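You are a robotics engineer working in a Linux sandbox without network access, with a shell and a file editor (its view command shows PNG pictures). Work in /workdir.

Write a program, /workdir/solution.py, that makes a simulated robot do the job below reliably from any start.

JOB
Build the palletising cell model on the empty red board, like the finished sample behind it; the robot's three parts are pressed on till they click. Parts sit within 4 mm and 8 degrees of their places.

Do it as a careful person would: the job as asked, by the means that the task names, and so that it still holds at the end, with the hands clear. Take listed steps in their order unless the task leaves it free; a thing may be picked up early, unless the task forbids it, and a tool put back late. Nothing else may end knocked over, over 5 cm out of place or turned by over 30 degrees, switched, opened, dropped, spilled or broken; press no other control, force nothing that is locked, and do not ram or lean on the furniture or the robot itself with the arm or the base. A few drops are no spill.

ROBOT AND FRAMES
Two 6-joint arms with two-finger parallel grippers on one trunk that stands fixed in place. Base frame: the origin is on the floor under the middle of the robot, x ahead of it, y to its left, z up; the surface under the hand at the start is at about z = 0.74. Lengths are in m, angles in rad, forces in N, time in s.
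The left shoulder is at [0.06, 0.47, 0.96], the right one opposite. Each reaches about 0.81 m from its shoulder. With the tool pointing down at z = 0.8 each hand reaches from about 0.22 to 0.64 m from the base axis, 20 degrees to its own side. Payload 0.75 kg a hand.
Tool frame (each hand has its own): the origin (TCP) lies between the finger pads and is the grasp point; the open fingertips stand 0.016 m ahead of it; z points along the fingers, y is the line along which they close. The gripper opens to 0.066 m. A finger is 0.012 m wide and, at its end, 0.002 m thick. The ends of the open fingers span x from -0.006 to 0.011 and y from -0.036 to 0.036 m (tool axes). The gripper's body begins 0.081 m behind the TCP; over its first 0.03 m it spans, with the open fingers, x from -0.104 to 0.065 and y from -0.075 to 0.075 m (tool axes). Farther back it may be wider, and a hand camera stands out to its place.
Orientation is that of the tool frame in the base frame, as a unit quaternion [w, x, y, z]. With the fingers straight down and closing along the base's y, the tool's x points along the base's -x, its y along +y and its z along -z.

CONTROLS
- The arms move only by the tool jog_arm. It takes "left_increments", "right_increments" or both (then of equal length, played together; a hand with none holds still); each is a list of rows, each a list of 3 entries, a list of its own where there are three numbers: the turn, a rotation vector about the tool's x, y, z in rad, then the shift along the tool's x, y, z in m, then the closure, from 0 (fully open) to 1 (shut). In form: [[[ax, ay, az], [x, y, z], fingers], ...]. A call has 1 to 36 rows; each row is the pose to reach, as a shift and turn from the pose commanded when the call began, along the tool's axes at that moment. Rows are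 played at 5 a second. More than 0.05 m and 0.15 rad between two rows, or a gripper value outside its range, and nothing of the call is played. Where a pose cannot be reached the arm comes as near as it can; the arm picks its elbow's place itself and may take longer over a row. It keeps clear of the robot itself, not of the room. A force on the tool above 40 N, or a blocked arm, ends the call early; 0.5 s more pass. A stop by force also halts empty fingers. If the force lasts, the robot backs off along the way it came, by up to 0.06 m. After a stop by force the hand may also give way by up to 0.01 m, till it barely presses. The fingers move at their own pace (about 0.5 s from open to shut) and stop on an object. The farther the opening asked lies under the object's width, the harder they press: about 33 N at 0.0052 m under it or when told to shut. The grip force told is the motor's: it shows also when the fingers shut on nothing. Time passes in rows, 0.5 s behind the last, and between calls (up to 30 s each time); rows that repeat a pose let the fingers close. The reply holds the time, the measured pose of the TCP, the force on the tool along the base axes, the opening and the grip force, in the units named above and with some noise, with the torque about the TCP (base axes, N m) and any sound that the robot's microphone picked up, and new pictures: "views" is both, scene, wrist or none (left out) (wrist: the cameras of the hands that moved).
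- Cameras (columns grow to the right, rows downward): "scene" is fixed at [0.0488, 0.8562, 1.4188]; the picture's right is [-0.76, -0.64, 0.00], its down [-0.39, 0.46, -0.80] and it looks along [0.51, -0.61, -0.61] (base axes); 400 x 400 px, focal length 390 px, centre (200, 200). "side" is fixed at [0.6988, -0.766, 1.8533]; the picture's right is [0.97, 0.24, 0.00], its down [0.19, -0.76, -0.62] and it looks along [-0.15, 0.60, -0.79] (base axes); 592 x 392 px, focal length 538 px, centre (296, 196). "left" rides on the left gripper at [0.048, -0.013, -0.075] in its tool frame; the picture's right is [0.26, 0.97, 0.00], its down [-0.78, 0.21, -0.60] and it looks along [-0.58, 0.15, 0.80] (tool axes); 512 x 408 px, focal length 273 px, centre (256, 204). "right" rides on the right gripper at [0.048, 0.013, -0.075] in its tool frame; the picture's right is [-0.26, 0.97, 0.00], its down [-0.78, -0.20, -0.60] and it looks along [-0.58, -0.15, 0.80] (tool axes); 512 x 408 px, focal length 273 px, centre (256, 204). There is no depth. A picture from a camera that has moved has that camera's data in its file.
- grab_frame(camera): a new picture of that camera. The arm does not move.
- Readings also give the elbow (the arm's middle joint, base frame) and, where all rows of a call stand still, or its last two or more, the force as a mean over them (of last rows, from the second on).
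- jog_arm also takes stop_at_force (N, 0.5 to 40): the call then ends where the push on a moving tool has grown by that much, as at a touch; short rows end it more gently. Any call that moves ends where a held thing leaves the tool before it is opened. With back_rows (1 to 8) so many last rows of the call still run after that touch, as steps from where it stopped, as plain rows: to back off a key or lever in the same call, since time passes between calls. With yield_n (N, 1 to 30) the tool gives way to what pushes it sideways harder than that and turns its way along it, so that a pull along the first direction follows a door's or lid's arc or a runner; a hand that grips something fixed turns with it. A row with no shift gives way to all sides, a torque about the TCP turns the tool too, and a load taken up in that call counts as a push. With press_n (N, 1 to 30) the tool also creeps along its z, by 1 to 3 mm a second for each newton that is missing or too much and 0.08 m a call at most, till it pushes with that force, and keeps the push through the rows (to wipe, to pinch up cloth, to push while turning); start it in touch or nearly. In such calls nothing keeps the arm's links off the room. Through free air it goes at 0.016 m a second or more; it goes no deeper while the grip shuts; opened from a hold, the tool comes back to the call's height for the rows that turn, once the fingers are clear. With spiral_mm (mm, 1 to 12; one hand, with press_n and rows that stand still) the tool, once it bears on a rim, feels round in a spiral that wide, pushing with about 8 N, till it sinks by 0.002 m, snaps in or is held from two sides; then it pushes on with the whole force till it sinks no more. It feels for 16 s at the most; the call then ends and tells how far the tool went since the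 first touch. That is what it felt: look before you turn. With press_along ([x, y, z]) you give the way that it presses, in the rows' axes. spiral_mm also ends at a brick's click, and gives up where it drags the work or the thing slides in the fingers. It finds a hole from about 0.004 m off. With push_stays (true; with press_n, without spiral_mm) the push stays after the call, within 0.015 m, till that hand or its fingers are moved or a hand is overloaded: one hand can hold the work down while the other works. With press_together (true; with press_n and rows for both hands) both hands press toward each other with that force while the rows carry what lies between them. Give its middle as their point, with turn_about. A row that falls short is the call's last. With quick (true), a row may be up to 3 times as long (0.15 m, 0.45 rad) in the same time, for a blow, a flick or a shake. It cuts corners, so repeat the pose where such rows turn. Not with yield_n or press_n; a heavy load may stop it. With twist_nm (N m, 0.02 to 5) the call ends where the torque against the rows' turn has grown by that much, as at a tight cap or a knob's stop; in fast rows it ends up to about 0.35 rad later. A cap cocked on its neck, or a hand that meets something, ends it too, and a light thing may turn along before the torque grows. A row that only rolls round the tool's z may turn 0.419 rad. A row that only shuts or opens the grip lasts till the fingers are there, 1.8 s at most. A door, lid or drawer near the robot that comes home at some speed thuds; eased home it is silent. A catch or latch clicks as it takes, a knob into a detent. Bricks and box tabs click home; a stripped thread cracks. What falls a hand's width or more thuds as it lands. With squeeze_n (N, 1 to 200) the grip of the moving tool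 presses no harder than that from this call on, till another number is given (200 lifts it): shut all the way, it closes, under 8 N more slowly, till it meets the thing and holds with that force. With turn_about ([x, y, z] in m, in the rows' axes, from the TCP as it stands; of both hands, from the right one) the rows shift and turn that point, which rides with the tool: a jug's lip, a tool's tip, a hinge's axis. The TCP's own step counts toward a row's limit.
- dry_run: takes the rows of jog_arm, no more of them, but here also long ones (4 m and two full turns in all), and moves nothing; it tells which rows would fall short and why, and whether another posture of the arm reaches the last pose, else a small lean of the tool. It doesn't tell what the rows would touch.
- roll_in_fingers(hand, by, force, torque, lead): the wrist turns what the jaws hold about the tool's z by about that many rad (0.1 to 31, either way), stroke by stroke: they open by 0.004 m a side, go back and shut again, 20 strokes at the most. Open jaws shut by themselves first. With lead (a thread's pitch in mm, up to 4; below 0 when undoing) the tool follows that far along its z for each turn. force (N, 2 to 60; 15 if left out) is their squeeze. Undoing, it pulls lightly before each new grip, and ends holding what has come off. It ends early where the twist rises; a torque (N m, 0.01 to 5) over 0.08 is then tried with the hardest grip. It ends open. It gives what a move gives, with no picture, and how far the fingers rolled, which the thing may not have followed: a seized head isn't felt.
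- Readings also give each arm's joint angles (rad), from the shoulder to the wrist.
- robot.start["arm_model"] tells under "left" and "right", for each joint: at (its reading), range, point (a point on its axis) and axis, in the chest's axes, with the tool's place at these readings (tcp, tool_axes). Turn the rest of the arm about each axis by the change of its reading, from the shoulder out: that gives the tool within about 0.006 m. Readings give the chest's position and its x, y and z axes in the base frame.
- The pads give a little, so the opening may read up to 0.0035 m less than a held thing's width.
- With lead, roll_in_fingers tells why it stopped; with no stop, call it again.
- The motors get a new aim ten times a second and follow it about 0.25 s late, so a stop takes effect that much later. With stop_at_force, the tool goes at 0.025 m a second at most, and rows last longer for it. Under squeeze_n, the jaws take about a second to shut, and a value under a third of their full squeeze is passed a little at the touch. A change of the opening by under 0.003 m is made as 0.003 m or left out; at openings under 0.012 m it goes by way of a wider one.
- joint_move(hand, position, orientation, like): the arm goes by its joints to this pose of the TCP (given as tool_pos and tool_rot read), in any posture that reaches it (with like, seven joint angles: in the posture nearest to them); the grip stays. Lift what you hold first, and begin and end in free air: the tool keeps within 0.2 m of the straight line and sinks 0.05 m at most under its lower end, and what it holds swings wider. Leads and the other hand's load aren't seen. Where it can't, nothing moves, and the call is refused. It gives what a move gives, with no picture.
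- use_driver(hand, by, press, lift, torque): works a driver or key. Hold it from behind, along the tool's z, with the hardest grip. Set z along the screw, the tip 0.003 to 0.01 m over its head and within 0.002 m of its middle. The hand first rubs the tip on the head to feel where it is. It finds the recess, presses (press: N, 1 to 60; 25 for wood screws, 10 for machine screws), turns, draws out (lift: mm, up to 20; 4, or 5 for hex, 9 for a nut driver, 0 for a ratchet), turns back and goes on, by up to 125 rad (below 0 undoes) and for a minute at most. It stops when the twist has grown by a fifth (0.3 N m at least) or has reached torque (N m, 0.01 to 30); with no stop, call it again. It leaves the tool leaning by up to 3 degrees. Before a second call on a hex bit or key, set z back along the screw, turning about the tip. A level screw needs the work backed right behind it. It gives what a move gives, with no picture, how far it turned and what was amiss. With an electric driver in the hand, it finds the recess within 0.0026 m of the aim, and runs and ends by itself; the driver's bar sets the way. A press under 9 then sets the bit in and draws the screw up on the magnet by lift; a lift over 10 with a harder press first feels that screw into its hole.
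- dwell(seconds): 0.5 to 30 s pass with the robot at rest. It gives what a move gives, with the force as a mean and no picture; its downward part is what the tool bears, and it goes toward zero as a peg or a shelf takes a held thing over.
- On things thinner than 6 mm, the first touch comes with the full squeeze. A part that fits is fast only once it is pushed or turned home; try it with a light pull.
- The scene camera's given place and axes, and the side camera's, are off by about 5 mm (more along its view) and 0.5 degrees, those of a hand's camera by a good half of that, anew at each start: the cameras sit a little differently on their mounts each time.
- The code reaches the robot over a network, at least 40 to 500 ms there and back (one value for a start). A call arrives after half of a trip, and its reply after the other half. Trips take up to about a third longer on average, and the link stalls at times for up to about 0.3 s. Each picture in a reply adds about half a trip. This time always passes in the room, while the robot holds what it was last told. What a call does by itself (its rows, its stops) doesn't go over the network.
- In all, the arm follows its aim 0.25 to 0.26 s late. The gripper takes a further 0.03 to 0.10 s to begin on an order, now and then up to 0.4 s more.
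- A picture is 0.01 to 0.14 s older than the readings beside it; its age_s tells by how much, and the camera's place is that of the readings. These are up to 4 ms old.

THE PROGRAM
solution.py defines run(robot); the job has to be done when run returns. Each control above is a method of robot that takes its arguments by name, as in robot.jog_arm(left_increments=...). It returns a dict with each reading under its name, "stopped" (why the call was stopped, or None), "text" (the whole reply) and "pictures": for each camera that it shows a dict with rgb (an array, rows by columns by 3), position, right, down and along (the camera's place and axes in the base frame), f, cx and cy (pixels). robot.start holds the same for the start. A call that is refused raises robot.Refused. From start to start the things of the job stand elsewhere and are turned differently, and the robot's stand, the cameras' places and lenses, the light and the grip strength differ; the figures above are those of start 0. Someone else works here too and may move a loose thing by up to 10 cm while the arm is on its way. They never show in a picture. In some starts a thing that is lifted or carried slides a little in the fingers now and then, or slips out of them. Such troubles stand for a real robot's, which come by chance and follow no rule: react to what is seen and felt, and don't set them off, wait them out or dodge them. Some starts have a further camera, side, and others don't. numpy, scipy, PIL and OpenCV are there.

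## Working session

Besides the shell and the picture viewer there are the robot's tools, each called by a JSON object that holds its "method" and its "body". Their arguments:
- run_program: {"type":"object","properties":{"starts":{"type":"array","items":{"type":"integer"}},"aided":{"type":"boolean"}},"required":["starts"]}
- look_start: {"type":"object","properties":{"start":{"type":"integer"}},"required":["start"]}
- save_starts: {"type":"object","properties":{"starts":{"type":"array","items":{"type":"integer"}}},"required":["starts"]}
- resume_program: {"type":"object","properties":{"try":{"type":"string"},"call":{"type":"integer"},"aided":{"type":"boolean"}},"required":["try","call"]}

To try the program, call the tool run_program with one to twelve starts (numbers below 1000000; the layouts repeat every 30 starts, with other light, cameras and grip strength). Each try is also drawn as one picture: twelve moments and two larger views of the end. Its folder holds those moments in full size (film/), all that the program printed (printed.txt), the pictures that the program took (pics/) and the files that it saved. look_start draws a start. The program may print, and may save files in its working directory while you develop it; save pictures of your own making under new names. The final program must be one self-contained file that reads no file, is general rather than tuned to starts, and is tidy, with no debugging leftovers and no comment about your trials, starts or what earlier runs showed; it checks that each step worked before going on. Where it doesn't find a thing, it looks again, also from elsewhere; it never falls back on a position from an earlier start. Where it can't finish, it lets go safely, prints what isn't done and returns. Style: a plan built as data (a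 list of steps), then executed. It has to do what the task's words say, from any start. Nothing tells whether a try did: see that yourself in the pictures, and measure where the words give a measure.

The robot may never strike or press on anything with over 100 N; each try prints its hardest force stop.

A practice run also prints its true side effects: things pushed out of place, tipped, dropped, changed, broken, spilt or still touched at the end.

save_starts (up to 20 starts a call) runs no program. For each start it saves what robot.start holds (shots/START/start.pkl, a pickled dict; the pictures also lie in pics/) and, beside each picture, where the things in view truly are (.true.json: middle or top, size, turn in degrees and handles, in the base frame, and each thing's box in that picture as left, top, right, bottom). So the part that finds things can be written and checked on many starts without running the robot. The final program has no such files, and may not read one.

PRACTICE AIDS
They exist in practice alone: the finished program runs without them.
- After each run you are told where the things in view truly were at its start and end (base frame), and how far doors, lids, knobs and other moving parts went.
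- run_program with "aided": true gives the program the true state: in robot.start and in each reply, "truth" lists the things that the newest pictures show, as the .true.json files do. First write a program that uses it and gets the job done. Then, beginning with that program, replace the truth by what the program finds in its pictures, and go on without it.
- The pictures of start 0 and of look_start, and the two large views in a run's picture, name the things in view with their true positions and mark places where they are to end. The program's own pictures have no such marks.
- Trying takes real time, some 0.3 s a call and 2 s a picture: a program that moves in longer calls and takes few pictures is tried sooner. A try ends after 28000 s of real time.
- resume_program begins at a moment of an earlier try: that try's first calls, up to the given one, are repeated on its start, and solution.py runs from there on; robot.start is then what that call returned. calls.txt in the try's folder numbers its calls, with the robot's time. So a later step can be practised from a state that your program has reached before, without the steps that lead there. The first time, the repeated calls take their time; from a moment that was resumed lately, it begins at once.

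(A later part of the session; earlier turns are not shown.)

```bash
cd /workdir && cat src/g_arm.py src/h_kinds.py src/i_room.py
```

```text
# ---------------------------------------------------------------- moving an arm

SAG = np.array([0, -2.7, -1.0, -10, -5.5, -15]) * 1e-3
PLAY = np.array([2.8, 5.5, 0.5, 2.5, 3.0, 3.5]) * 1e-3
PLAY_UNDER_LOAD = np.array([0, 1.5, 1.1, 0, 0, 0]) * 1e-3
AIM_NOISE = np.array([1.3, 2.0, 3.5, 2.0, 3.0, 2.0]) * 1e-3
STIFFNESS = np.array([150, 230, 260, 45, 130, 10])
PAD = np.array([0.003, 0.0, 0.008])
WORTH_MOVING = np.array([0.5, 0.8, 1.2, 1.5, 1.5, 2.5]) * 1e-3


def joint_line(start, goal, step):
    return np.linspace(start, goal, int(np.abs(goal - start) @ [1, 1, 0.8, 0.4, 0.4, 0.3] / step) + 2)[1:]


class Arm:
    """One arm. Poses are where the tool truly is; joint play and sag are allowed for."""

    def __init__(self, robot, name, belief):
        self.robot, self.name, self.side = robot, name, SIDES[name]
        self.calibration = Calibration(belief, self.side)
        self.q = None
        self.lag_state, self.lag_cov = np.zeros((6, 2)), np.tile(np.eye(2) * 0.003 ** 2, (6, 1, 1))
        self.read(robot.start)
        self.closure = 1 - min(self.width / FULL_OPENING, 1.0)
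        self.aim = self.q + self.lag(self.q, 0)

    def read(self, reply):
        seven = reply[self.name + "_joint angles"]
        w, x, y, z = reply[self.name + "_tool_rot"]
        self.width, self.force = reply[self.name + "_width"], np.array(reply[self.name + "_contact_force"])
        self.set_reading(pose(Rotation.from_quat([x, y, z, w]).as_matrix(), reply[self.name + "_tool_pos"]),
                         np.delete(seven, 2), 0.9e-3, 0.6e-3)

    def set_reading(self, T, q, turn_noise, joint_noise):
        weight = np.r_[[1 / turn_noise] * 3, [1 / 0.12e-3] * 3]
        chain = links(self.side, q)
        J = jacobian(chain) * weight[:, None]
        q = q + np.linalg.solve(J.T @ J + np.eye(6) / joint_noise ** 2, J.T @ (weight * twist_between(chain.tool, T)))
        travelled = 0.0 if self.q is None else np.abs(q - self.q) @ [1, 1, 1, 0.5, 0.5, 0.3]
        if travelled > 0.005:
            self.calibration.moved_by(travelled)
            self.lag_cov += np.eye(2) * 0.002 ** 2 * min(1, travelled / 0.3)
        self.q = q

    @property
    def pose(self):
        return self.calibration.tool(self.q)

    def slopes(self):
        return self.calibration.slopes(self.q)

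    def lag(self, q, heading):
        """How far the command has to lead each joint that moves the given way (0: rests mid-play)."""
        torque = weight_torques(links(self.side, q))
        play = PLAY + PLAY_UNDER_LOAD * np.abs(torque) + self.lag_state[:, 1]
        return SAG * torque + self.lag_state[:, 0] + heading * np.maximum(play, 0.001)

    def learn_lag(self, lead, heading):
        surprise = lead - self.lag(self.q, heading)
        for j in np.flatnonzero(heading):
            h = np.array([1, heading[j]])
            gain = self.lag_cov[j] @ h / (h @ self.lag_cov[j] @ h + AIM_NOISE[j] ** 2)
            self.lag_state[j] += gain * np.clip(surprise[j], -0.01, 0.01)
            self.lag_cov[j] += np.eye(2) * 0.0003 ** 2 - np.outer(gain, h @ self.lag_cov[j])

    def swing(self, goal):
        """Goes straight by the joints to those readings."""
        heading = np.where(np.abs(goal - self.q) > 0.05, np.sign(goal - self.q), 0)
        aim = np.clip(goal + self.lag(goal, heading), JOINT_LOW + 0.005, JOINT_HIGH - 0.005)
        if min(self.q[4] * np.sign(aim[4]), abs(aim[4])) < 0.12:
            self.pass_straight_wrist(aim)
        self.play([aim] * 3)

    def pass_straight_wrist(self, aim):
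        """Rows cannot tell which way the wrist is to bend, so this goes by joint moves as far as they are taken."""
        for q in joint_line(self.aim, aim, 0.8):
            T = links(self.side, q).tool
            x, y, z, w = Rotation.from_matrix(T[:3, :3]).as_quat().tolist()
            try:
                reply = self.robot.joint_move(hand=self.name, position=T[:3, 3].tolist(), orientation=[w, x, y, z],
                                              like=np.insert(q, 2, 0).tolist())
            except self.robot.Refused:
                self.play([q])
            else:
                self.finish_move(reply, q, True)

    def finish_move(self, reply, aim, free):
        self.read(reply)
        self.aim = self.q if "now the measured one" in reply["text"] else aim
        if self.closure == 1 and self.width < 0.003:
            raise Trouble("there is nothing between the fingers")
        if free and reply["stopped"]:
            raise Trouble(reply["stopped"])

    def play(self, aims, free=True):
        """Plays commanded joint angles as rows, with more rows where they lie far apart; in a free move a stop is trouble."""
        rows = []
        for a, b in zip([self.aim, *aims], aims):
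            span = np.abs(b - a) @ np.linalg.norm(jacobian(links(self.side, (a + b) / 2)).reshape(2, 3, 6), axis=1).T
            rows += list(np.linspace(a, b, int(max(span / [0.14, 0.045])) + 2)[1:])
        for first in range(0, len(rows), 36):
            back, part = inv(links(self.side, self.aim).tool), rows[first:first + 36]
            steps = [back @ links(self.side, aim).tool for aim in part]
            reply = self.robot.jog_arm(**{self.name + "_increments": [
                [rotvec(T[:3, :3]).tolist(), T[:3, 3].tolist(), self.closure] for T in steps]})
            self.finish_move(reply, part[-1], free)
            if reply["stopped"]:
                break
        return reply

    def glide(self, target, step=0.012, free=True):
        """Moves the tool straight to the target, and then rests each joint in the middle of its play."""
        start, q, aims = self.pose, self.q, []
        span = twist_between(start, target)
        count = int(min(30, 1 + max(norm(span[3:]) / step, norm(span[:3]) / 0.07)))
        shares = np.r_[np.arange(1, count) / count, 1 - 0.2 / count, 1]
        heading, anchor = np.zeros(6), self.q
        for share in shares:
            q = self.calibration.joints(blend(start, target, share), q)
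            going = np.abs(q - anchor) > WORTH_MOVING
            heading, anchor = np.where(going, np.sign(q - anchor), heading), np.where(going, q, anchor)
            aims.append(q + self.lag(q, heading))
        self.play(aims + [aims[-1]] * 2 + [q + self.lag(q, 0)], free)
        if free:
            self.learn_lag(aims[-1] - self.q, heading)

    def settle(self, target, tolerance, focus=PAD, step=0.012):
        """Glides to the target and corrects till the readings agree, above all at the focus (tool frame)."""
        for _ in range(5):
            miss, turn = apply(target, focus) - apply(self.pose, focus), twist_between(self.pose, target)[:3]
            if norm(np.r_[miss * [1, 1, 0.6], 0.03 * turn]) < tolerance:
                break
            self.glide(target, step)

    def come(self, target, away, distance, tolerance, focus=PAD):
        """Gets in line with the target, and then comes along that line to the given distance."""
        offset = apply(self.pose, focus) - apply(target, focus)
        if norm(np.cross(offset, away)) > 0.002 and offset @ away > distance + 0.008:
            self.glide(shifted(target, away * (offset @ away)))
        self.settle(shifted(target, away * distance), tolerance, focus)

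    def push(self, q, point, force):
        """Aims so far beyond the readings q that the hand, if it is held there, bears on the point with that force."""
        wrench = np.r_[np.cross(point - self.pose[:3, 3], force), force]
        aim = q + self.lag(q, 0) + jacobian(links(self.side, q)).T @ wrench / STIFFNESS
        return self.play([*np.linspace(self.aim, aim, 4)[1:], aim], False)

    def rest(self):
        self.finish_move(self.robot.dwell(seconds=0.5), self.aim, False)

    def grip(self, opening):
        closure = 1 - min(float(opening) / FULL_OPENING, 1.0)
        if closure != self.closure:
            self.closure = closure
            self.play([self.aim] * 3, False)

    def look(self):
        picture = Picture(self.robot.grab_frame(camera=self.name)["pictures"][self.name])
        self.set_reading(picture.camera @ inv(nominal_mount(self.side)), self.q, 0.3e-3, 0.01)
        return picture


# ---------------------------------------------------------------- how each kind of part is held and where it goes

FINGER_ROOM = 0.014
Grasps = namedtuple("Grasps", "tools widths costs pinches")


def pinch(centre, closing, width, cost=0.0):
    """Where the pads may hold a part (mm), and how poor a hold that is."""
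    return np.array(centre) * MM, unit(np.array(closing, float)), width * MM, cost


class Kind:
    """A kind of thing: its shape, the turns that leave it the same, how it rests and how it is held."""

    def __init__(self, name, pieces, paint, spins=1, pinches=(), lying=(), look_alikes=1):
        self.name, self.paint, self.pinches = name, PAINT[paint], pinches
        self.pieces, self.shape = pieces, Shape(pieces)
        self.spins = np.array([at(yaw=360 * i / spins) for i in range(spins)])
        self.look_alikes = [at(yaw=360 * i / look_alikes) for i in range(look_alikes)]
        self.round = spins > 4
        self.first_rests = (1, 2) if name.endswith("arm") else (0,)
        self.stands = name in ("wheel", "pallet", "cabinet", "base", "upper arm")
        self.rests = [self.rest_on(np.array(down, float)) for down in (-Z, *lying)]

    def rest_on(self, down):
        """The pose in which it lies on level ground, on the face of its hull nearest to that side."""
        faces = ConvexHull(self.shape.corners).equations
        weights = [ConvexHull(piece).volume for piece in self.shape.pieces]
        mass = np.average([piece.mean(0) for piece in self.shape.pieces], 0, weights)
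        faces = faces[faces[:, :3] @ down > math.cos(20 * DEG)]
        face = faces[np.argmax(faces[:, :3] @ mass + faces[:, 3] + 0.02 * faces[:, :3] @ down)]
        return pose(turn_onto(face[:3], -Z), (0, 0, -face[3]))

    def skin(self):
        return self.shape.skin(0.004)

    def load(self):
        return self.shape.skin(0.008)

    def grasps(self):
        """Tool poses in the part's frame at which nothing but the pads touches it."""
        found = []
        for k, (centre, closing, width, cost) in enumerate(self.pinches):
            down = -X if abs(closing[2]) > 0.9 else unit(closing * closing[2] - Z)
            for y, angle in itertools.product((closing, -closing)[:1 if self.round else 2], range(0, 360, 10)):
                z = rot(y * angle * DEG) @ down
                R = np.array([np.cross(y, z), y, z]).T
                tool = pose(R, centre - R @ PAD)
                x, across_pads, z = apply(inv(tool), self.skin).T
                beside_finger = (z < 0.0155) & (x < 0.009 + 0.2 * (0.0155 - z)) & (x > -0.001 - 0.35 * (0.0155 - z))
                if not (z < -0.061).any() and np.abs(across_pads[beside_finger]).max() < width / 2 + 0.0009:
                    found.append((tool, width, cost, k))
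        return Grasps(*map(np.array, zip(*found)))


def spokes(z, width, cost=0.0):
    return [pinch((0, 0, z), rot_z(a * DEG)[:, 0], width, cost) for a in range(0, 180, 15)]


BEAM = (0.982, 0, 0.191)
KINDS = {kind.name: kind for kind in (
    Kind("board", BOARD, "red"),
    Kind("fence rack", FENCE_RACK, "slate", 2),
    Kind("rod rack", ROD_RACK, "slate", 2),
    Kind("wheel", WHEEL, "cheese", 24, [pinch((0, 0, 13), Y, 41), pinch((0, 0, 16), Y, 41, 0.5),
                                        pinch((8, 0, 12), Z, 24, 1.5)], [X]),
    Kind("post", POST, "black", 24, [pinch((0, 0, z), Y, 10, cost) for z, cost in (
        (95, 0.3), (88, 0), (70, 0), (50, 0), (30, 0.3), (12, 0.5))], [X]),
    Kind("beacon", BEACON, "white", 24, [pinch((0, 0, 90), Y, 15), pinch((0, 0, 78), Y, 15)] + [
        pinch((0, 0, z), Y, 12.2, 0.3) for z in (50, 32, 14)], [X]),
    Kind("pallet", PALLET, "black", 2, [pinch((0, y, z), X, 56, abs(y) / 60 + (z - 12) / 8)
                                        for y in (0, -20, 20, -38, 38) for z in (12, 15)]
         + [pinch((x, y, 7.8), Z, 16, 1.5) for x, y in ((18, 0), (0, 38))], [X, Y]),
    Kind("fence", FENCE, "yellow", 2, [pinch((x, 0, z), Y, 9, cost) for x, z, cost in (
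        (0, 75, 0), (-18, 75, 0.1), (18, 75, 0.1), (-34, 75, 0.2), (34, 75, 0.2), (-35, 55, 0.4), (35, 55, 0.4),
        (-35, 32, 0.5), (35, 32, 0.5), (-33, 9, 0.5), (33, 9, 0.5), (0, 8, 0.5))], [Y]),
    Kind("cabinet", CABINET, "grey", 1, [pinch((x, 0, z), Y, 32, abs(x) / 60) for x in (0, -14, 14) for z in (72, 45, 16)]
         + [pinch((0, 0, z), X, 50, 0.2) for z in (72, 45, 16)], [X, -X, Y, -Y, Z], 2),
    Kind("base", BASE, "black", 1, spokes(27, 39.6) + [
        pinch((0, 0, 43), axis, 16, 0.8) for axis in (X, Y)] + [
        pinch((0, 0, 9), axis, 46, 1.0) for axis in (X, Y)], [X, -X, Y, -Y], 4),
    Kind("upper arm", UPPER_ARM, "cream", 1, [
        pinch((0, 0, 40), Y, 34, 0.2), pinch((-2, 0, 66), Y, 19.6), pinch((-4, 0, 82), Y, 19.6, 0.1),
        pinch((-6, 0, 93), Y, 19.6, 0.3), pinch((-2.7, 0, 65), BEAM, 22.6, 0.2), pinch((-5.6, 0, 80), BEAM, 22.6, 0.2),
        pinch((-7.9, 0, 92), BEAM, 22.6, 0.4),
        pinch((0, 0, 6), Y, 31, 0.6)] + spokes(18.3, 38.2, 0.5)[::2], [Y, -Y, X, -X]),
    Kind("forearm", FOREARM, "cream", 1, [
        pinch((0, 0, 30.3), Y, 28.8), pinch((0, 0, 7), Y, 23.2, 0.6)] + [
        pinch((x, 0, 40.5), Y, 15.4, x / 100) for x in (48, 70, 95)] + [
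        pinch((x, 0, z), (-0.03, 0, 1), width, x / 100) for x, z, width in ((48, 40.2, 15.4), (70, 40.8, 14.4), (95, 41.5, 13.3))],
        [Y, -Y, Z]),
)}

Step = namedtuple("Step", "name kind seat depth after clicks aside", defaults=((), False, (0, 0, 0)))
BASE_HEIGHT, UPPER_ARM_HEIGHT = 36.0, 102.0
UPPER_ARM_SEAT = at(*BASE_SEAT, DECK + BASE_HEIGHT)
PLAN = (
    [Step(f"magazine wheel {i + 1}", "wheel", at(*MAGAZINE, DECK + 14 + 24 * i), 0.0, (f"magazine wheel {i}",)[:i])
       for i in range(3)]
    + [Step(f"post {i + 1}", "post", at(*seat, DECK), 0.014, ("magazine wheel 3",), aside=(*(seat - MAGAZINE) * 0.3 * MM, 0))
       for i, seat in enumerate(POST_SEATS)]
    + [Step("pallet", "pallet", at(*PALLET_SEAT, DECK), 0.005)]
    + [Step(f"pallet wheel {i + 1}", "wheel", at(*PALLET_SEAT, DECK + 16) @ at(y=y), 0.0, ("pallet",))
       for i, y in enumerate((24, -24))]
    + [Step("base", "base", at(*BASE_SEAT, DECK), 0.010, clicks=True)]
    + [Step("beacon", "beacon", at(*BEACON_SEAT, DECK), 0.014),
       Step("cabinet", "cabinet", at(*CABINET_SEAT, DECK), 0.010)]
    + [Step(f"fence {i + 1}", "fence", at(x, y, DECK, yaw), 0.010) for i, (x, y, yaw) in enumerate(FENCE_SEATS)]
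    + [Step("upper arm", "upper arm", UPPER_ARM_SEAT, 0.012, ("base",), True),
       Step("forearm", "forearm", UPPER_ARM_SEAT @ at(-9.8, 0, UPPER_ARM_HEIGHT), 0.012, ("upper arm",), True)])
KINDS["sample"] = Kind("sample", moved(BOARD[:2] + PLINTH + [
    piece for step in PLAN for piece in moved(KINDS[step.kind].pieces, step.seat)], at(z=PLINTH_HEIGHT)), "red")
RACKS = {"fence rack": [("fence", slot) for slot in FENCE_RACK_SLOTS],
         "rod rack": list(zip(("post", "post", "post", "beacon"), ROD_RACK_SLOTS))}
LOOSE = ["board", "sample", *RACKS, *["wheel"] * 5, "forearm", "upper arm", "cabinet", "pallet", "base"]


# ---------------------------------------------------------------- room for the hands

def spaced(shape, spacing):
    points = shape.skin(spacing)
    return points[shape.distance(points, 0.01) > -1e-4]


BODY = Shape(HAND_BODY)
BODY_POINTS = spaced(BODY, 0.018)
FINGER = Shape(finger_pieces(0)[:2])
FINGER_POINTS = np.vstack([FINGER.corners[:4], [p for p in spaced(FINGER, 0.005) if p[2] > -0.015],
                           [p for p in spaced(FINGER, 0.009) if p[2] <= -0.015]])
HAND_BALLS = np.array([(0, y, -0.095, 0.042) for y in (-0.05, 0, 0.05)] + [
    (-0.075, 0, -0.106, 0.045), (0.042, 0, -0.103, 0.04), (0, 0, -0.145, 0.055), (0, 0, -0.2, 0.06)])
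SURROUNDINGS = Shape(painted("unknown", [box(0, 200, -950, 950, 0, 100), box(950, 1150, -950, 950, 0, 500),
                                        box(0, 1150, 800, 950, 0, 500), box(0, 1150, -950, -800, 0, 500)])), pose(p=TABLE_Z * Z)
UNSEEN = Shape(painted("unknown", [box(0, 1150, -950, 950, 0, 115), box(660, 1150, -450, 450, 0, 270)])), pose(p=TABLE_Z * Z)
MARGINS = ((0.021, 1), (0.012, 10), (0.003, 100))


def opening_for(width):
    return np.minimum(width + FINGER_ROOM, FULL_OPENING)


def finger_points(opening):
    """Points on both fingers, for one opening or many."""
    one = FINGER_POINTS + np.asarray(opening)[..., None, None] / 2 * Y
    return np.concatenate([one, one * [1, -1, 1]], -2)


def apply_all(poses, points):
    return points @ poses[..., :3, :3].swapaxes(-1, -2) + poses[..., None, :3, 3]


def arm_balls(side, tools):
    """Balls (centre and radius) that cover the hand's body and the forearm, for many tool poses."""
    hand = apply_all(tools, HAND_BALLS[:, :3])
    wrist, top = hand[..., -1, :], shoulder(side)
    out = unit(wrist - top)
    half = np.linalg.norm(wrist - top, axis=-1, keepdims=True) / 2
    elbow = top + half * out + np.sqrt(np.maximum(FORE_LINK ** 2 - half ** 2, 0)) * unit(Z - out * out[..., 2:])
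    forearm = wrist[..., None, :] + np.linspace(0.2, 1, 5)[:, None] * (elbow - wrist)[..., None, :]
    return np.concatenate([hand, forearm], -2), np.r_[HAND_BALLS[:, 3], [0.05] * 5]


def balls_apart(a, b):
    gaps = np.linalg.norm(a[0][..., :, None, :] - b[0][..., None, :, :], axis=-1) - a[1][:, None] - b[1]
    return gaps.min((-1, -2))


class Relief:
    """The heights of all that stands on the table. What is above it can be reached from straight above."""
    CELL, CORNER, CELLS = 0.0015, np.array([0.1, -0.95]), np.array([700, 1270])

    def __init__(self, scene):
        top = np.zeros(self.CELLS, np.uint16)
        pieces = [apply(T, corners) for shape, T in [SURROUNDINGS, *scene] for corners in shape.pieces]
        for corners in sorted(pieces, key=lambda corners: corners[:, 2].max()):
            outline_ = np.round((corners[:, :2] - self.CORNER)[:, ::-1] / self.CELL * 8).astype(np.int32)
            height = max(0, round((corners[:, 2].max() - TABLE_Z) * 1e4))
            cv2.fillConvexPoly(top, cv2.convexHull(outline_), height, cv2.LINE_8, 3)
        self.grown = [top]
        for i in range(16):
            self.grown.append(cv2.dilate(self.grown[-1], cv2.getStructuringElement(1 - i % 2, (3, 3))))

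    def gap(self, points, margin):
        """How far the points are above the relief, when that is grown sideways by the margin."""
        cells = np.clip(((points[..., :2] - self.CORNER) / self.CELL + 0.5).astype(int), 0, self.CELLS - 1)
        return points[..., 2] - TABLE_Z - 1e-4 * self.grown[round(margin / self.CELL)][cells[..., 0], cells[..., 1]]

    def body_gap(self, side, tools, margin):
        centres, radii = arm_balls(side, tools)
        under_forearm = self.gap(centres[..., -5:, :], 0.024) - radii[-5:]
        return np.minimum(self.gap(apply_all(tools, BODY_POINTS), margin).min(-1), under_forearm.min(-1))

    def crowding(self, side, tools, carried):
        """0 where the hand and the points it carries (fingers and load) are well clear, over 100 where they touch."""
        points = apply_all(tools, carried)
        return sum(weight * (np.minimum(self.gap(points, margin).min(-1), self.body_gap(side, tools, margin)) < margin)
                   for margin, weight in MARGINS)


def posture_costs(arm, tools, lenient=False):
    """How awkward each tool pose is for the arm (inf: out of reach), and the joint readings for it."""
    q = arm.calibration.postures(tools)
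    room = np.minimum(q - JOINT_LOW, JOINT_HIGH - q).min(-1)
    bend, pitch = q[..., 2] + arm.calibration.state[2] - ELBOW_OFFSET, np.abs(q[..., 4])
    strict = 0.0 if lenient else 1.0
    ok = (room > 0.03 + 0.05 * strict) & (bend > 0.17 + 0.11 * strict) & (pitch > 0.15 + 0.08 * strict)
    cost = (2 * np.maximum(0.25 - room, 0) + 2 * np.maximum(0.6 - bend, 0) + 2 * np.maximum(0.6 - pitch, 0)
            + 0.15 * q[..., 3] ** 2 + 0.02 * q[..., 5] ** 2 + 0.5 * (q[..., 4] < 0))
    cost = np.where(ok, cost, np.inf)
    best = cost.argmin(-1)
    return cost.min(-1), np.take_along_axis(q, best[..., None, None], -2)[..., 0, :]


def hold_costs(arm, tools, widths, relief, lenient=False):
    """How poor it is to take or let go of a part with the tool at each pose (inf: not possible)."""
    costs = np.full(len(tools), np.inf)
    i = np.flatnonzero((tools[:, 2, 2] < -0.15) & (np.abs(tools[:, 2, 1]) < (0.42 if lenient else 0.3)))
    cost, q = posture_costs(arm, tools[i], lenient)
    higher = tools[i].copy()
    higher[:, 2, 3] += 0.035
    cost_higher, q_higher = posture_costs(arm, higher, True)
    ok = np.isfinite(cost + cost_higher) & (np.abs(q - q_higher).max(-1) < 0.8)
    i, cost = i[ok], cost[ok]
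    ok = relief.body_gap(arm.side, tools[i], 0.009 if lenient else 0.012) > (0.003 if lenient else 0.007)
    i, cost = i[ok], cost[ok]
    points = apply_all(tools[i], np.concatenate([finger_points(opening_for(widths[i])), finger_points(widths[i])], -2))
    gap = relief.gap(points, 0.0 if lenient else 0.0015).min(-1)
    tight = 0.6 * (relief.gap(points, 0.0045).min(-1) < 0) + 0.3 * (relief.body_gap(arm.side, tools[i], 0.021) < 0.015)
    tilt, camera_low = np.arccos(np.minimum(-tools[i, 2, 2], 1)), np.maximum(-tools[i, 2, 0], 0)
    cost += tight + 200 * np.maximum(0.003 - gap, 0) + 0.9 * tilt ** 2 + camera_low + 2 * np.abs(tools[i, 2, 1])
    costs[i] = np.where(gap > (-0.002 if lenient else 0.001), cost, np.inf)
    return costs


def hands_apart(giver, giver_width, taker, taker_width):
    """The least gap between two hands on one part, while one comes and the other goes; fingers count double."""
    T = inv(giver) @ taker
    slides = [T, shifted(T, -0.025 * T[:3, 2]), shifted(T, 0.025 * Z)]
    theirs = np.vstack([finger_points(opening_for(taker_width)), finger_points(taker_width)])
    theirs, body = (np.vstack([apply(S, points) for S in slides]) for points in (theirs, BODY_POINTS))
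    tips = [fingers(round(w / MM)) for w in (giver_width, float(opening_for(giver_width)))]
    return min(BODY.distance(np.vstack([theirs, body]), 0.05).min(), tips[1].distance(body, 0.05).min(),
               2 * min(shape.distance(theirs, 0.025).min() for shape in tips))
```

```bash
cd /workdir && cat src/j_routes.py src/k_world.py
```

```text
# ---------------------------------------------------------------- routes: which hand takes a part, how, and by way of what

Hold = namedtuple("Hold", "arm tool width cost")
Route = namedtuple("Route", "cost hold then", defaults=(None,))
Put = namedtuple("Put", "pose final")
Pass = namedtuple("Pass", "giver_pose taker")
TRANSFER_COST = 2.0


@functools.lru_cache(maxsize=None)
def meeting_poses(side):
    """Poses of a hand that holds a part out to the other one."""
    return np.array([pose(rot_z((90 * side + turn) * DEG) @ rot_y((90 + dip) * DEG) @ rot_z(roll * DEG), (x, y, z))
                     for x in (0.36, 0.44) for y in (-0.08, 0, 0.08) for z in (0.9, 0.98, 1.06)
                     for turn in range(-75, 31, 15) for turn in [turn * side] for dip in range(-15, 76, 15)
                     for roll in range(0, 360, 30)])


class Router:
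    """Finds the cheapest way to bring a part to its place: directly, by way of the table, or from hand to hand."""

    def __init__(self, arms, kind, relief, goal, clicks):
        self.arms, self.kind, self.relief, self.goal, self.clicks = arms, kind, relief, goal, clicks
        self.all_holds = [Hold(arm, *grasp) for arm in arms for grasp in zip(*kind.grasps[:3])]
        self.meetings = {}

    def rate(self, holds, T, lenient=False):
        """Each hold's cost with the part at T, and the turn of the part that suits it best."""
        costs, spins = np.full((len(holds), len(self.kind.spins)), np.inf), self.kind.spins
        for arm in self.arms:
            i = [k for k, hold in enumerate(holds) if hold.arm is arm]
            if i:
                tools = T @ spins @ np.array([holds[k].tool for k in i])[:, None]
                widths = np.repeat([holds[k].width for k in i], len(spins))
                costs[i] = hold_costs(arm, tools.reshape(-1, 4, 4), widths, self.relief, lenient).reshape(len(i), -1)
        return costs.min(1), spins[costs.argmin(1)]

    def picks(self, T, lenient=False):
        """The ways to pick the part up at T, best first."""
        costs, spins = self.rate(self.all_holds, T, lenient)
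        return sorted([Hold(h.arm, spin @ h.tool, h.width, h.cost + cost)
                       for h, cost, spin in zip(self.all_holds, costs, spins) if cost < np.inf], key=lambda h: h.cost)

    def finishes(self, holds, lenient=False):
        """Routes by which these holds put the part straight in its place."""
        costs, spins = self.rate(holds, shifted(self.goal, 0.002 * Z), lenient)
        if self.clicks:
            off_axis = np.array([norm(apply(hold.tool, PAD)[:2]) for hold in holds])
            costs = np.where(off_axis < 0.012, 1.5 * costs + 80 * off_axis, np.inf)
        return sorted([Route(h.cost + cost, h, Put(self.goal @ spin, True))
                       for h, cost, spin in zip(holds, costs, spins) if cost < np.inf], key=lambda route: route.cost)

    def spots(self):
        """Free and level places between the arms at which the part can stand."""
        foot = self.kind.load * [1, 1, 0]
        places = [(x, y) for x in np.arange(0.33, 0.6, 0.015) for y in np.arange(-0.21, 0.22, 0.015)]
        places.sort(key=lambda p: math.hypot(p[0] - 0.06, abs(p[1]) + 0.47))
        found = []
        for yaw in range(0, 1 if self.kind.round else 360 // len(self.kind.spins), 30):
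            poses = np.array([pose(rot_z(yaw * DEG), (x, y, TABLE_Z)) for x, y in places])
            points = apply_all(poses, foot)
            highest, lowest = -self.relief.gap(points, 0.009).min(1), -self.relief.gap(points * 1.0, 0).max(1)
            poses[:, 2, 3] += highest
            taken = []
            for T in poses[(highest - lowest < 0.001) & (highest < DECK * MM + 0.002)]:
                if len(taken) < (12 if self.kind.round else 4) and all(norm(T[:3, 3] - U[:3, 3]) > 0.04 for U in taken):
                    taken.append(T)
            found += taken
        return found

    def by_table(self, holds, onward, lenient):
        best = Route(np.inf, None)
        holds, onward = varied(holds, 16), varied(onward, 16)
        for T in self.spots() if self.kind.stands and onward else ():
            second = self.rate([route.hold for route in onward], T)[0] + [route.cost for route in onward]
            if second.min() + holds[0].cost + TRANSFER_COST < best.cost:
                first, spins = self.rate(holds, T, lenient)
                first += [hold.cost for hold in holds]
                i, cost = first.argmin(), first.min() + second.min() + TRANSFER_COST
                if cost < best.cost:
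                    best = Route(cost, holds[i], Put(T @ spins[i], False))
        return best

    def meeting(self, giver, taker):
        """The giver's best tool pose for a handover, and its cost."""
        if giver.arm not in self.meetings:
            poses = meeting_poses(giver.arm.side)
            costs = posture_costs(giver.arm, poses)[0] + 3 * (poses[:, 2, 3] - 0.9)
            self.meetings[giver.arm] = poses[costs < 2], costs[costs < 2]
        poses, costs = self.meetings[giver.arm]
        theirs = poses @ (inv(giver.tool) @ taker.tool)
        their_costs, q = posture_costs(taker.arm, theirs)
        costs = costs + their_costs
        carried = np.vstack([finger_points(FULL_OPENING), apply(inv(giver.tool), self.kind.load)])
        for i in np.argsort(costs)[:min(60, np.isfinite(costs).sum())]:
            back, their_back = (T @ pose(p=-0.06 * Z) for T in (poses[i], theirs[i]))
            their_back_cost, back_q = posture_costs(taker.arm, their_back, True)
            mine, others = arm_balls(giver.arm.side, poses[i]), arm_balls(taker.arm.side, theirs[i])
            if (np.isfinite(their_back_cost + posture_costs(giver.arm, back, True)[0]) and np.abs(back_q - q[i]).max() < 1
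                    and balls_apart(mine, (others[0][-6:], others[1][-6:])) > 0.03
                    and balls_apart((mine[0][-6:], mine[1][-6:]), others) > 0.03
                    and not self.relief.crowding(giver.arm.side, np.array([poses[i], back]), carried).any()
                    and not self.relief.crowding(taker.arm.side, np.array([theirs[i], their_back]),
                                                 finger_points(FULL_OPENING)).any()):
                return poses[i], costs[i]
        return None, np.inf

    def by_air(self, holds, onward, lenient, patience=400):
        best = Route(np.inf, None)
        spins = self.kind.spins[::3 if self.kind.round else 1]
        takers = [(route.hold._replace(tool=spin @ route.hold.tool), route.cost) for route in onward for spin in spins]
        if not takers:
            return best
        a, b = np.array([hold.tool for hold in holds]), np.array([hold.tool for hold, _ in takers])
        facing = a[:, :3, 2] @ b[:, :3, 2].T
        apart = np.linalg.norm(apply_all(a, PAD[None]) - apply_all(b, PAD[None])[:, 0], axis=2)
        other = np.array([hold.arm.side for hold in holds])[:, None] != [hold.arm.side for hold, _ in takers]
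        costs = np.add.outer([hold.cost for hold in holds], [cost for _, cost in takers]) + TRANSFER_COST
        costs = np.where(other & (facing < 0.4) & (apart > 0.018), costs + 0.5 * (facing + 1), np.inf)
        order = np.argsort(costs, axis=None)[:min(20000, np.isfinite(costs).sum())]
        for i, j in zip(*np.unravel_index(order, costs.shape)):
            if costs[i, j] + 0.3 > best.cost or patience <= 0:
                break
            giver, taker = holds[i], takers[j][0]
            bodies = [(apply(hold.tool, HAND_BALLS[:, :3]), HAND_BALLS[:, 3]) for hold in (giver, taker)]
            if balls_apart(*bodies) < 0.012:
                continue
            gap, patience = hands_apart(giver.tool, giver.width, taker.tool, taker.width), patience - 1
            if gap > (0.016 if lenient else 0.022):
                T, cost = self.meeting(giver, taker)
                cost, patience = cost + costs[i, j] + 20 * max(0.04 - gap, 0), patience - 8
                if cost < best.cost:
                    best = Route(cost, giver, Pass(T, taker))
        return best

    def route(self, holds, lenient=False):
        """The best route that begins with one of these holds; its cost is inf if there is none."""
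        best = (self.finishes(holds, lenient) + [Route(np.inf, None)])[0]
        if not holds or best.cost < holds[0].cost + TRANSFER_COST + 0.5:
            return best
        onward = self.finishes(self.all_holds)
        options = [best, self.by_table(holds, onward, lenient), self.by_air(holds, onward, lenient)]
        return min(options, key=lambda route: route.cost)


def varied(options, count):
    """The best few holds (or routes) for each arm that are not much alike."""
    chosen = []
    for option in options:
        hold = getattr(option, "hold", option)
        rivals = [h for h in (getattr(o, "hold", o) for o in chosen) if h.arm is hold.arm]
        if len(rivals) < count and all(np.abs(h.tool - hold.tool)[:3].max(0) @ [1, 0, 1, 20] > 0.3 for h in rivals):
            chosen.append(option)
    return chosen


# ---------------------------------------------------------------- the things on the table, as seen

TABLE_X, TABLE_Y = (0.22, 0.95), (-0.72, 0.74)
ON_THE_LEVEL = spread([0.15 * DEG, 0.15 * DEG, 20 * DEG], [0.05, 0.05, 0.2 * MM])
AS_IT_LIES = spread([2 * DEG, 2 * DEG, 20 * DEG], [0.05, 0.05, 1 * MM])
AS_IT_FELL = spread([8 * DEG, 8 * DEG, 20 * DEG], [0.05, 0.05, 4 * MM])
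LEAST_SHARE, SURE_SHARE = 0.38, 0.75
Find = namedtuple("Find", "quality thing view guess cov match")


class Thing(Frame):
    def __init__(self, belief, kind, T=np.eye(4), cov=ON_THE_LEVEL, parent=None):
        super().__init__(belief, T, cov, parent)
        self.kind, self.lost, self.fallen, self.disturbed = kind, parent is None, False, False
        self.evidence, self.hunted = np.zeros(len(kind.look_alikes)), False

    @property
    def held(self):
        return isinstance(self.parent, Arm)

    @property
    def middle(self):
        return apply(self.pose, self.kind.shape.middle)

    def slides(self):
        """Twists by about which it may slide, between the pads or on the level."""
        if self.held:
            tool = self.parent.pose
            (a, normal, b), pivot, turn, shift = tool[:3, :3].T, apply(tool, PAD), 9 * DEG, 5 * MM
        else:
            (a, b, normal), pivot, turn, shift = np.eye(3), self.middle, min(6 * DEG, 8 * MM / self.kind.shape.radius), 6 * MM
        return np.array([np.r_[normal, np.cross(pivot - self.pose[:3, 3], normal)] * turn,
                         np.r_[0, 0, 0, a] * shift, np.r_[0, 0, 0, b] * shift])

    def disturb(self, turn, shift):
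        """It may have slid: by about that much, and now and then by far more."""
        slides = self.slides()
        slides *= np.array([[turn / norm(slides[0, :3])], [shift / norm(slides[1])], [shift / norm(slides[2])]])
        self.loosen(slides.T @ slides)
        self.disturbed = True

    @property
    def known(self):
        return not self.lost and getattr(self.parent, "known", True)

    @property
    def way_known(self):
        """Whether it is sure which way round it lies."""
        return len(self.evidence) == 1 or self.evidence[0] > self.evidence[1:].max() + 25


class View(Frame):
    """A picture, with the pose that its camera had and the hands that may show in it."""

    def __init__(self, picture, camera, arms):
        super().__init__(camera.belief, camera.pose, np.zeros((6, 6)), camera)
        self.attach(None)
        self.picture, self.arm = picture, camera.parent
        picture.camera = self.local
        self.hands = [(shape, inv(self.local) @ arm.pose) for arm in arms
                      for shape in (fingers(round(arm.width / MM)), BODY)[:1 if arm is self.arm else 2]]

    def correct(self, change):
        super().correct(change)
        self.picture.camera = self.local

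    def hands_shown(self):
        return [(shape, self.local @ T) for shape, T in self.hands]

    def sees(self, point, scene):
        """Whether the picture shows that point of the table well, with nothing before it."""
        pixel, depth = self.picture.project(point[None])
        return (0.02 < depth[0] < 0.55 and self.picture.inside(pixel, 60)[0]
                and self.picture.cast(pixel, scene + self.hands_shown())[0][0] > depth[0] - 0.04)

    def shows(self, thing, margin=5):
        pixel, depth = self.picture.project(thing.middle[None])
        return depth[0] > 0.02 and self.picture.inside(pixel, margin)[0]


def in_the_way(picture, shape, T, scene):
    """Those of the scene that may lie before or behind the shape in the picture."""
    def cone(shape, T):
        to = apply(T, shape.middle) - picture.camera[:3, 3]
        return unit(to), math.asin(shape.radius / norm(to)) if shape.radius < norm(to) else math.pi

    way, width = cone(shape, T)
    cones = [cone(*other) for other in scene]
    return [other for other, (w, a) in zip(scene, cones) if math.acos(min(1, w @ way)) < a + width + 0.1]


class World:
    """Takes pictures, finds the things in them and keeps their poses in step with what is seen."""

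    def __init__(self, robot):
        self.belief, self.views, self.cameras = Belief(), [], {}
        self.arms = [Arm(robot, name, self.belief) for name in SIDES]
        self.things = [Thing(self.belief, KINDS[name]) for name in LOOSE]
        self.board = self.things[0]
        in_slot = spread([0.5 * DEG, 0.5 * DEG, 0.5 * DEG], [0.5 * MM, 0.5 * MM, 0.4 * MM])
        self.things += [Thing(self.belief, KINDS[name], slot, in_slot, rack)
                        for rack in self.things for name, slot in RACKS.get(rack.kind.name, ())]

    def mount_camera(self, arm, pictures):
        mount = find_mount(arm.side, pictures)
        self.cameras[arm] = Frame(self.belief, arm.pose @ mount, spread(0.15 * DEG, 0.3 * MM), arm)

    def look(self, arm):
        self.views.append(View(arm.look(), self.cameras[arm], self.arms))
        if len(self.views) > 10:
            self.belief.remove(self.views.pop(0))
        return self.views[-1]

    def other(self, arm):
        return self.arms[arm is self.arms[0]]

    def carried(self, arm):
        """Points on the fingers and on what they hold, in the tool's frame."""
        return np.vstack([finger_points(arm.width)] + [apply(thing.local, thing.kind.load) for thing in self.riders(arm)])

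    def relief(self, but=(), more=()):
        return Relief(self.scene([*but, *(thing for thing in self.things if thing.held)]) + list(more))

    def scene(self, but=()):
        return [(thing.kind.shape, thing.pose) for thing in self.things if thing.known and thing not in but]

    def riders(self, thing):
        return [other for other in self.things if other.parent is thing and not other.lost]

    def slopes_in(self, view, thing):
        return thing.slopes() - slopes_at(view, thing.pose[:3, 3])

    def around(self, thing, view):
        return in_the_way(view.picture, thing.kind.shape, thing.pose, self.scene([thing]) + view.hands_shown())

    def match(self, thing, view, slack=spread(0.2 * DEG, 0.3 * MM), start=None):
        """Fits the thing to the picture, within what is known and the slack."""
        T, shape = thing.pose, thing.kind.shape
        cov = 2 * self.belief.doubt(self.slopes_in(view, thing)) + slack
        distance = max(norm(apply(T, shape.middle) - view.pose[:3, 3]), shape.radius)
        tilt = cov[0, 0] + cov[1, 1] + (0 if thing.kind.round else cov[2, 2])
        blur = math.sqrt(np.trace(cov[3:, 3:]) + tilt * shape.radius ** 2) * view.picture.f / distance
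        around = self.around(thing, view)
        matches = [fit(view.picture, shape, T, cov, around, reach, start) for reach in (3, 6, 12, 24)
                   if reach == 3 or 1.2 * blur < reach <= max(5 * blur, 6) or reach == 24 < blur]
        return max(matches, key=lambda m: m.share - 0.004 * (lambda t: t @ np.linalg.solve(cov, t))(twist_between(T, m.pose)))

    def learn(self, thing, view, match):
        self.belief.learn(self.slopes_in(view, thing), match.info, match.pull)
        if not thing.way_known:
            poses = [thing.pose @ turn for turn in thing.kind.look_alikes]
            thing.evidence += colour_evidence(view.picture, thing.kind.shape, poses, self.around(thing, view))
            best = thing.evidence.argmax()
            thing.turn(thing.kind.look_alikes[best])
            thing.evidence = np.roll(thing.evidence, -best)

    def sight(self, thing, view, may_slide=False):
        """Learns from the picture where the thing is. True: seen; False: not where it should be; None: hidden."""
        if not (thing.known and view.shows(thing, -100 if thing is self.board else 5)):
            return None
        match = self.match(thing, view)
        if match.count < 15:
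            return None
        if may_slide and match.share < (SURE_SHARE if thing.disturbed else LEAST_SHARE + 0.07):
            slides = thing.slides()
            slack = slides.T @ slides + spread(0.3 * DEG, 0.3 * MM)
            slid = max((self.match(thing, view, slack, nudged(thing.pose, twist)) for twist in (np.zeros(6), *slides, *-slides)),
                       key=lambda other: other.share * min(other.count / match.count + 0.2, 1))
            if slid.share > max(match.share + 0.07, LEAST_SHARE + 0.04):
                thing.loosen(slack)
                match = slid
        if match.share > LEAST_SHARE:
            self.learn(thing, view, match)
            thing.disturbed = False
        return match.share > LEAST_SHARE

    def lose(self, thing, fallen=False):
        thing.attach(None)
        thing.lost, thing.fallen = True, thing.fallen or fallen

    def whole(self, thing):
        """The thing's shape with all that rides on it."""
        riders = [piece for rider in self.riders(thing) for piece in moved(rider.kind.pieces, rider.local)]
        return Shape(thing.kind.pieces + riders) if riders else thing.kind.shape

    def leads(self, view, thing, shape):
        """Patches in the picture that may be this thing, with a measure of how promising they are."""
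        picture, found = view.picture, []
        paint = PAINT["yellow"] if PAINT["yellow"] in shape.paint and shape.radius < 0.15 else thing.kind.paint
        for patch in view.backdrop.blobs(paint):
            place = picture.on_level(patch.mean(0)[None], TABLE_Z + 0.01)[0]
            scale = norm(place - picture.camera[:3, 3]) / picture.f
            area = len(patch) * scale ** 2 / shape.radius ** 2
            margin = shape.radius + shape.high.max()
            if (0.04 < area < 6 and scale < 0.003 and TABLE_X[0] - 0.03 < place[0] < TABLE_X[1] + margin
                    and TABLE_Y[0] < place[1] < TABLE_Y[1]):
                rim = cv2.dilate(cv2.fillPoly(np.zeros_like(view.backdrop.paints), [cv2.convexHull(patch)], 1), np.ones((11, 11)))
                cut = (rim * view.backdrop.covered).any() or not picture.inside(patch, 3).all()
                found.append((min(area, 0.8) / scale * (0.4 if cut else 1), patch))
        return found

    def examine(self, view, thing, shape, patch):
        """The best fit of the lost thing to a patch of the picture."""
        picture, kind = view.picture, thing.kind
        pixel, others = patch.mean(0)[None], self.scene() + view.hands_shown()
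        on_deck = self.board.known and (np.abs(apply(inv(self.board.pose), picture.on_level(
            pixel, TABLE_Z + 0.025))[0, :2]) < self.board.kind.shape.high[0, :2]).all()
        level = TABLE_Z + (DECK * MM if on_deck else 0)
        rests = kind.rests if thing.fallen else [kind.rests[i] for i in kind.first_rests]
        guesses = []
        for rest in rests:
            upright = rest[2, 2] > 0.9
            for yaw in range(0, (1 if kind.round else 360 // len(kind.spins)) if upright and shape is kind.shape else 360, 10):
                T = pose(rot_z(yaw * DEG), level * Z) @ rest
                middle = apply(T, shape.middle)
                guesses.append(shifted(T, picture.on_level(pixel, middle[2])[0] - middle))
        size = shape.radius * picture.f / norm(apply(guesses[0], shape.middle) - picture.camera[:3, 3])
        shrink = 4 if size > 110 else 2 if size > 45 else 1
        backdrop = view.backdrop if shrink == 1 else Backdrop(picture, others, shrink)
        reach = max(0.6 * size, np.abs(patch - pixel).max() - 0.5 * size)
        tried, best = [], Find(0, thing, view, None, None, None)
        scored = backdrop.slide(shape, guesses, int(reach / shrink) + 2)
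        for score, _, T in scored:
            if len(tried) == 3 or score < 0.75 * scored[0][0] or score <= 0:
                break
            if any(norm(twist_between(T, U)[:3]) < 25 * DEG for U in tried):
                continue
            tried += [T]
            T = backdrop.slide(shape, [T @ pose(rot(T[2, :3] * a * DEG)) for a in (-4, 0, 4)], 6)[0][2]
            cov = AS_IT_FELL if thing.fallen else ON_THE_LEVEL if T[2, 2] > 0.999 else AS_IT_LIES
            seen = cov + self.belief.doubt(slopes_at(view, T[:3, 3]))
            match = fit(picture, shape, T, seen, in_the_way(picture, shape, T, others), 24 if shrink > 2 else 12)
            colours = (backdrop.slide(shape, [match.pose], 1) + [(0, 0)])[0][1]
            quality = match.share * math.sqrt(max(colours, 0)) * match.count / (match.count + 3)
            if quality > best.quality and self.has_room(thing, shape, match.pose):
                best = Find(quality, thing, view, T, cov, match)
        return best

    def has_room(self, thing, shape, T):
        """Whether the thing would lie on the table there, and not inside another."""
        x, y, _ = apply(T, shape.middle)
        points = apply(T, (shape.low + shape.high) / 2)
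        return (TABLE_X[0] < x < TABLE_X[1] and TABLE_Y[0] < y < TABLE_Y[1]
                and not any((other.distance(apply(inv(U), points), 0.01) < -0.004).mean() > 0.3 for other, U in self.scene()))

    def accept(self, find, views):
        thing = find.thing
        thing.put(find.guess, find.cov)
        thing.lost, thing.evidence[:] = False, 0
        self.learn(thing, find.view, find.match)
        for view in views:
            if view is not find.view:
                self.sight(thing, view)
            view.backdrop = None

    def search(self, thing, views, least=0.3):
        """Looks for a lost thing in the pictures; tells whether it was found."""
        shape, leads, finds = self.whole(thing), [], []
        for view in views:
            view.backdrop = Backdrop(view.picture, self.scene() + view.hands_shown())
            leads += [(promise, view, patch) for promise, patch in self.leads(view, thing, shape)]
        for _, view, patch in sorted(leads, key=lambda lead: -lead[0])[:8]:
            finds.append(self.examine(view, thing, shape, patch))
            if finds[-1].quality > 0.5:
                break
        self.finds = finds
        best = max(finds, key=lambda find: find.quality, default=None)
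        if best and best.quality > least:
            self.accept(best, views)
        return not thing.lost
```

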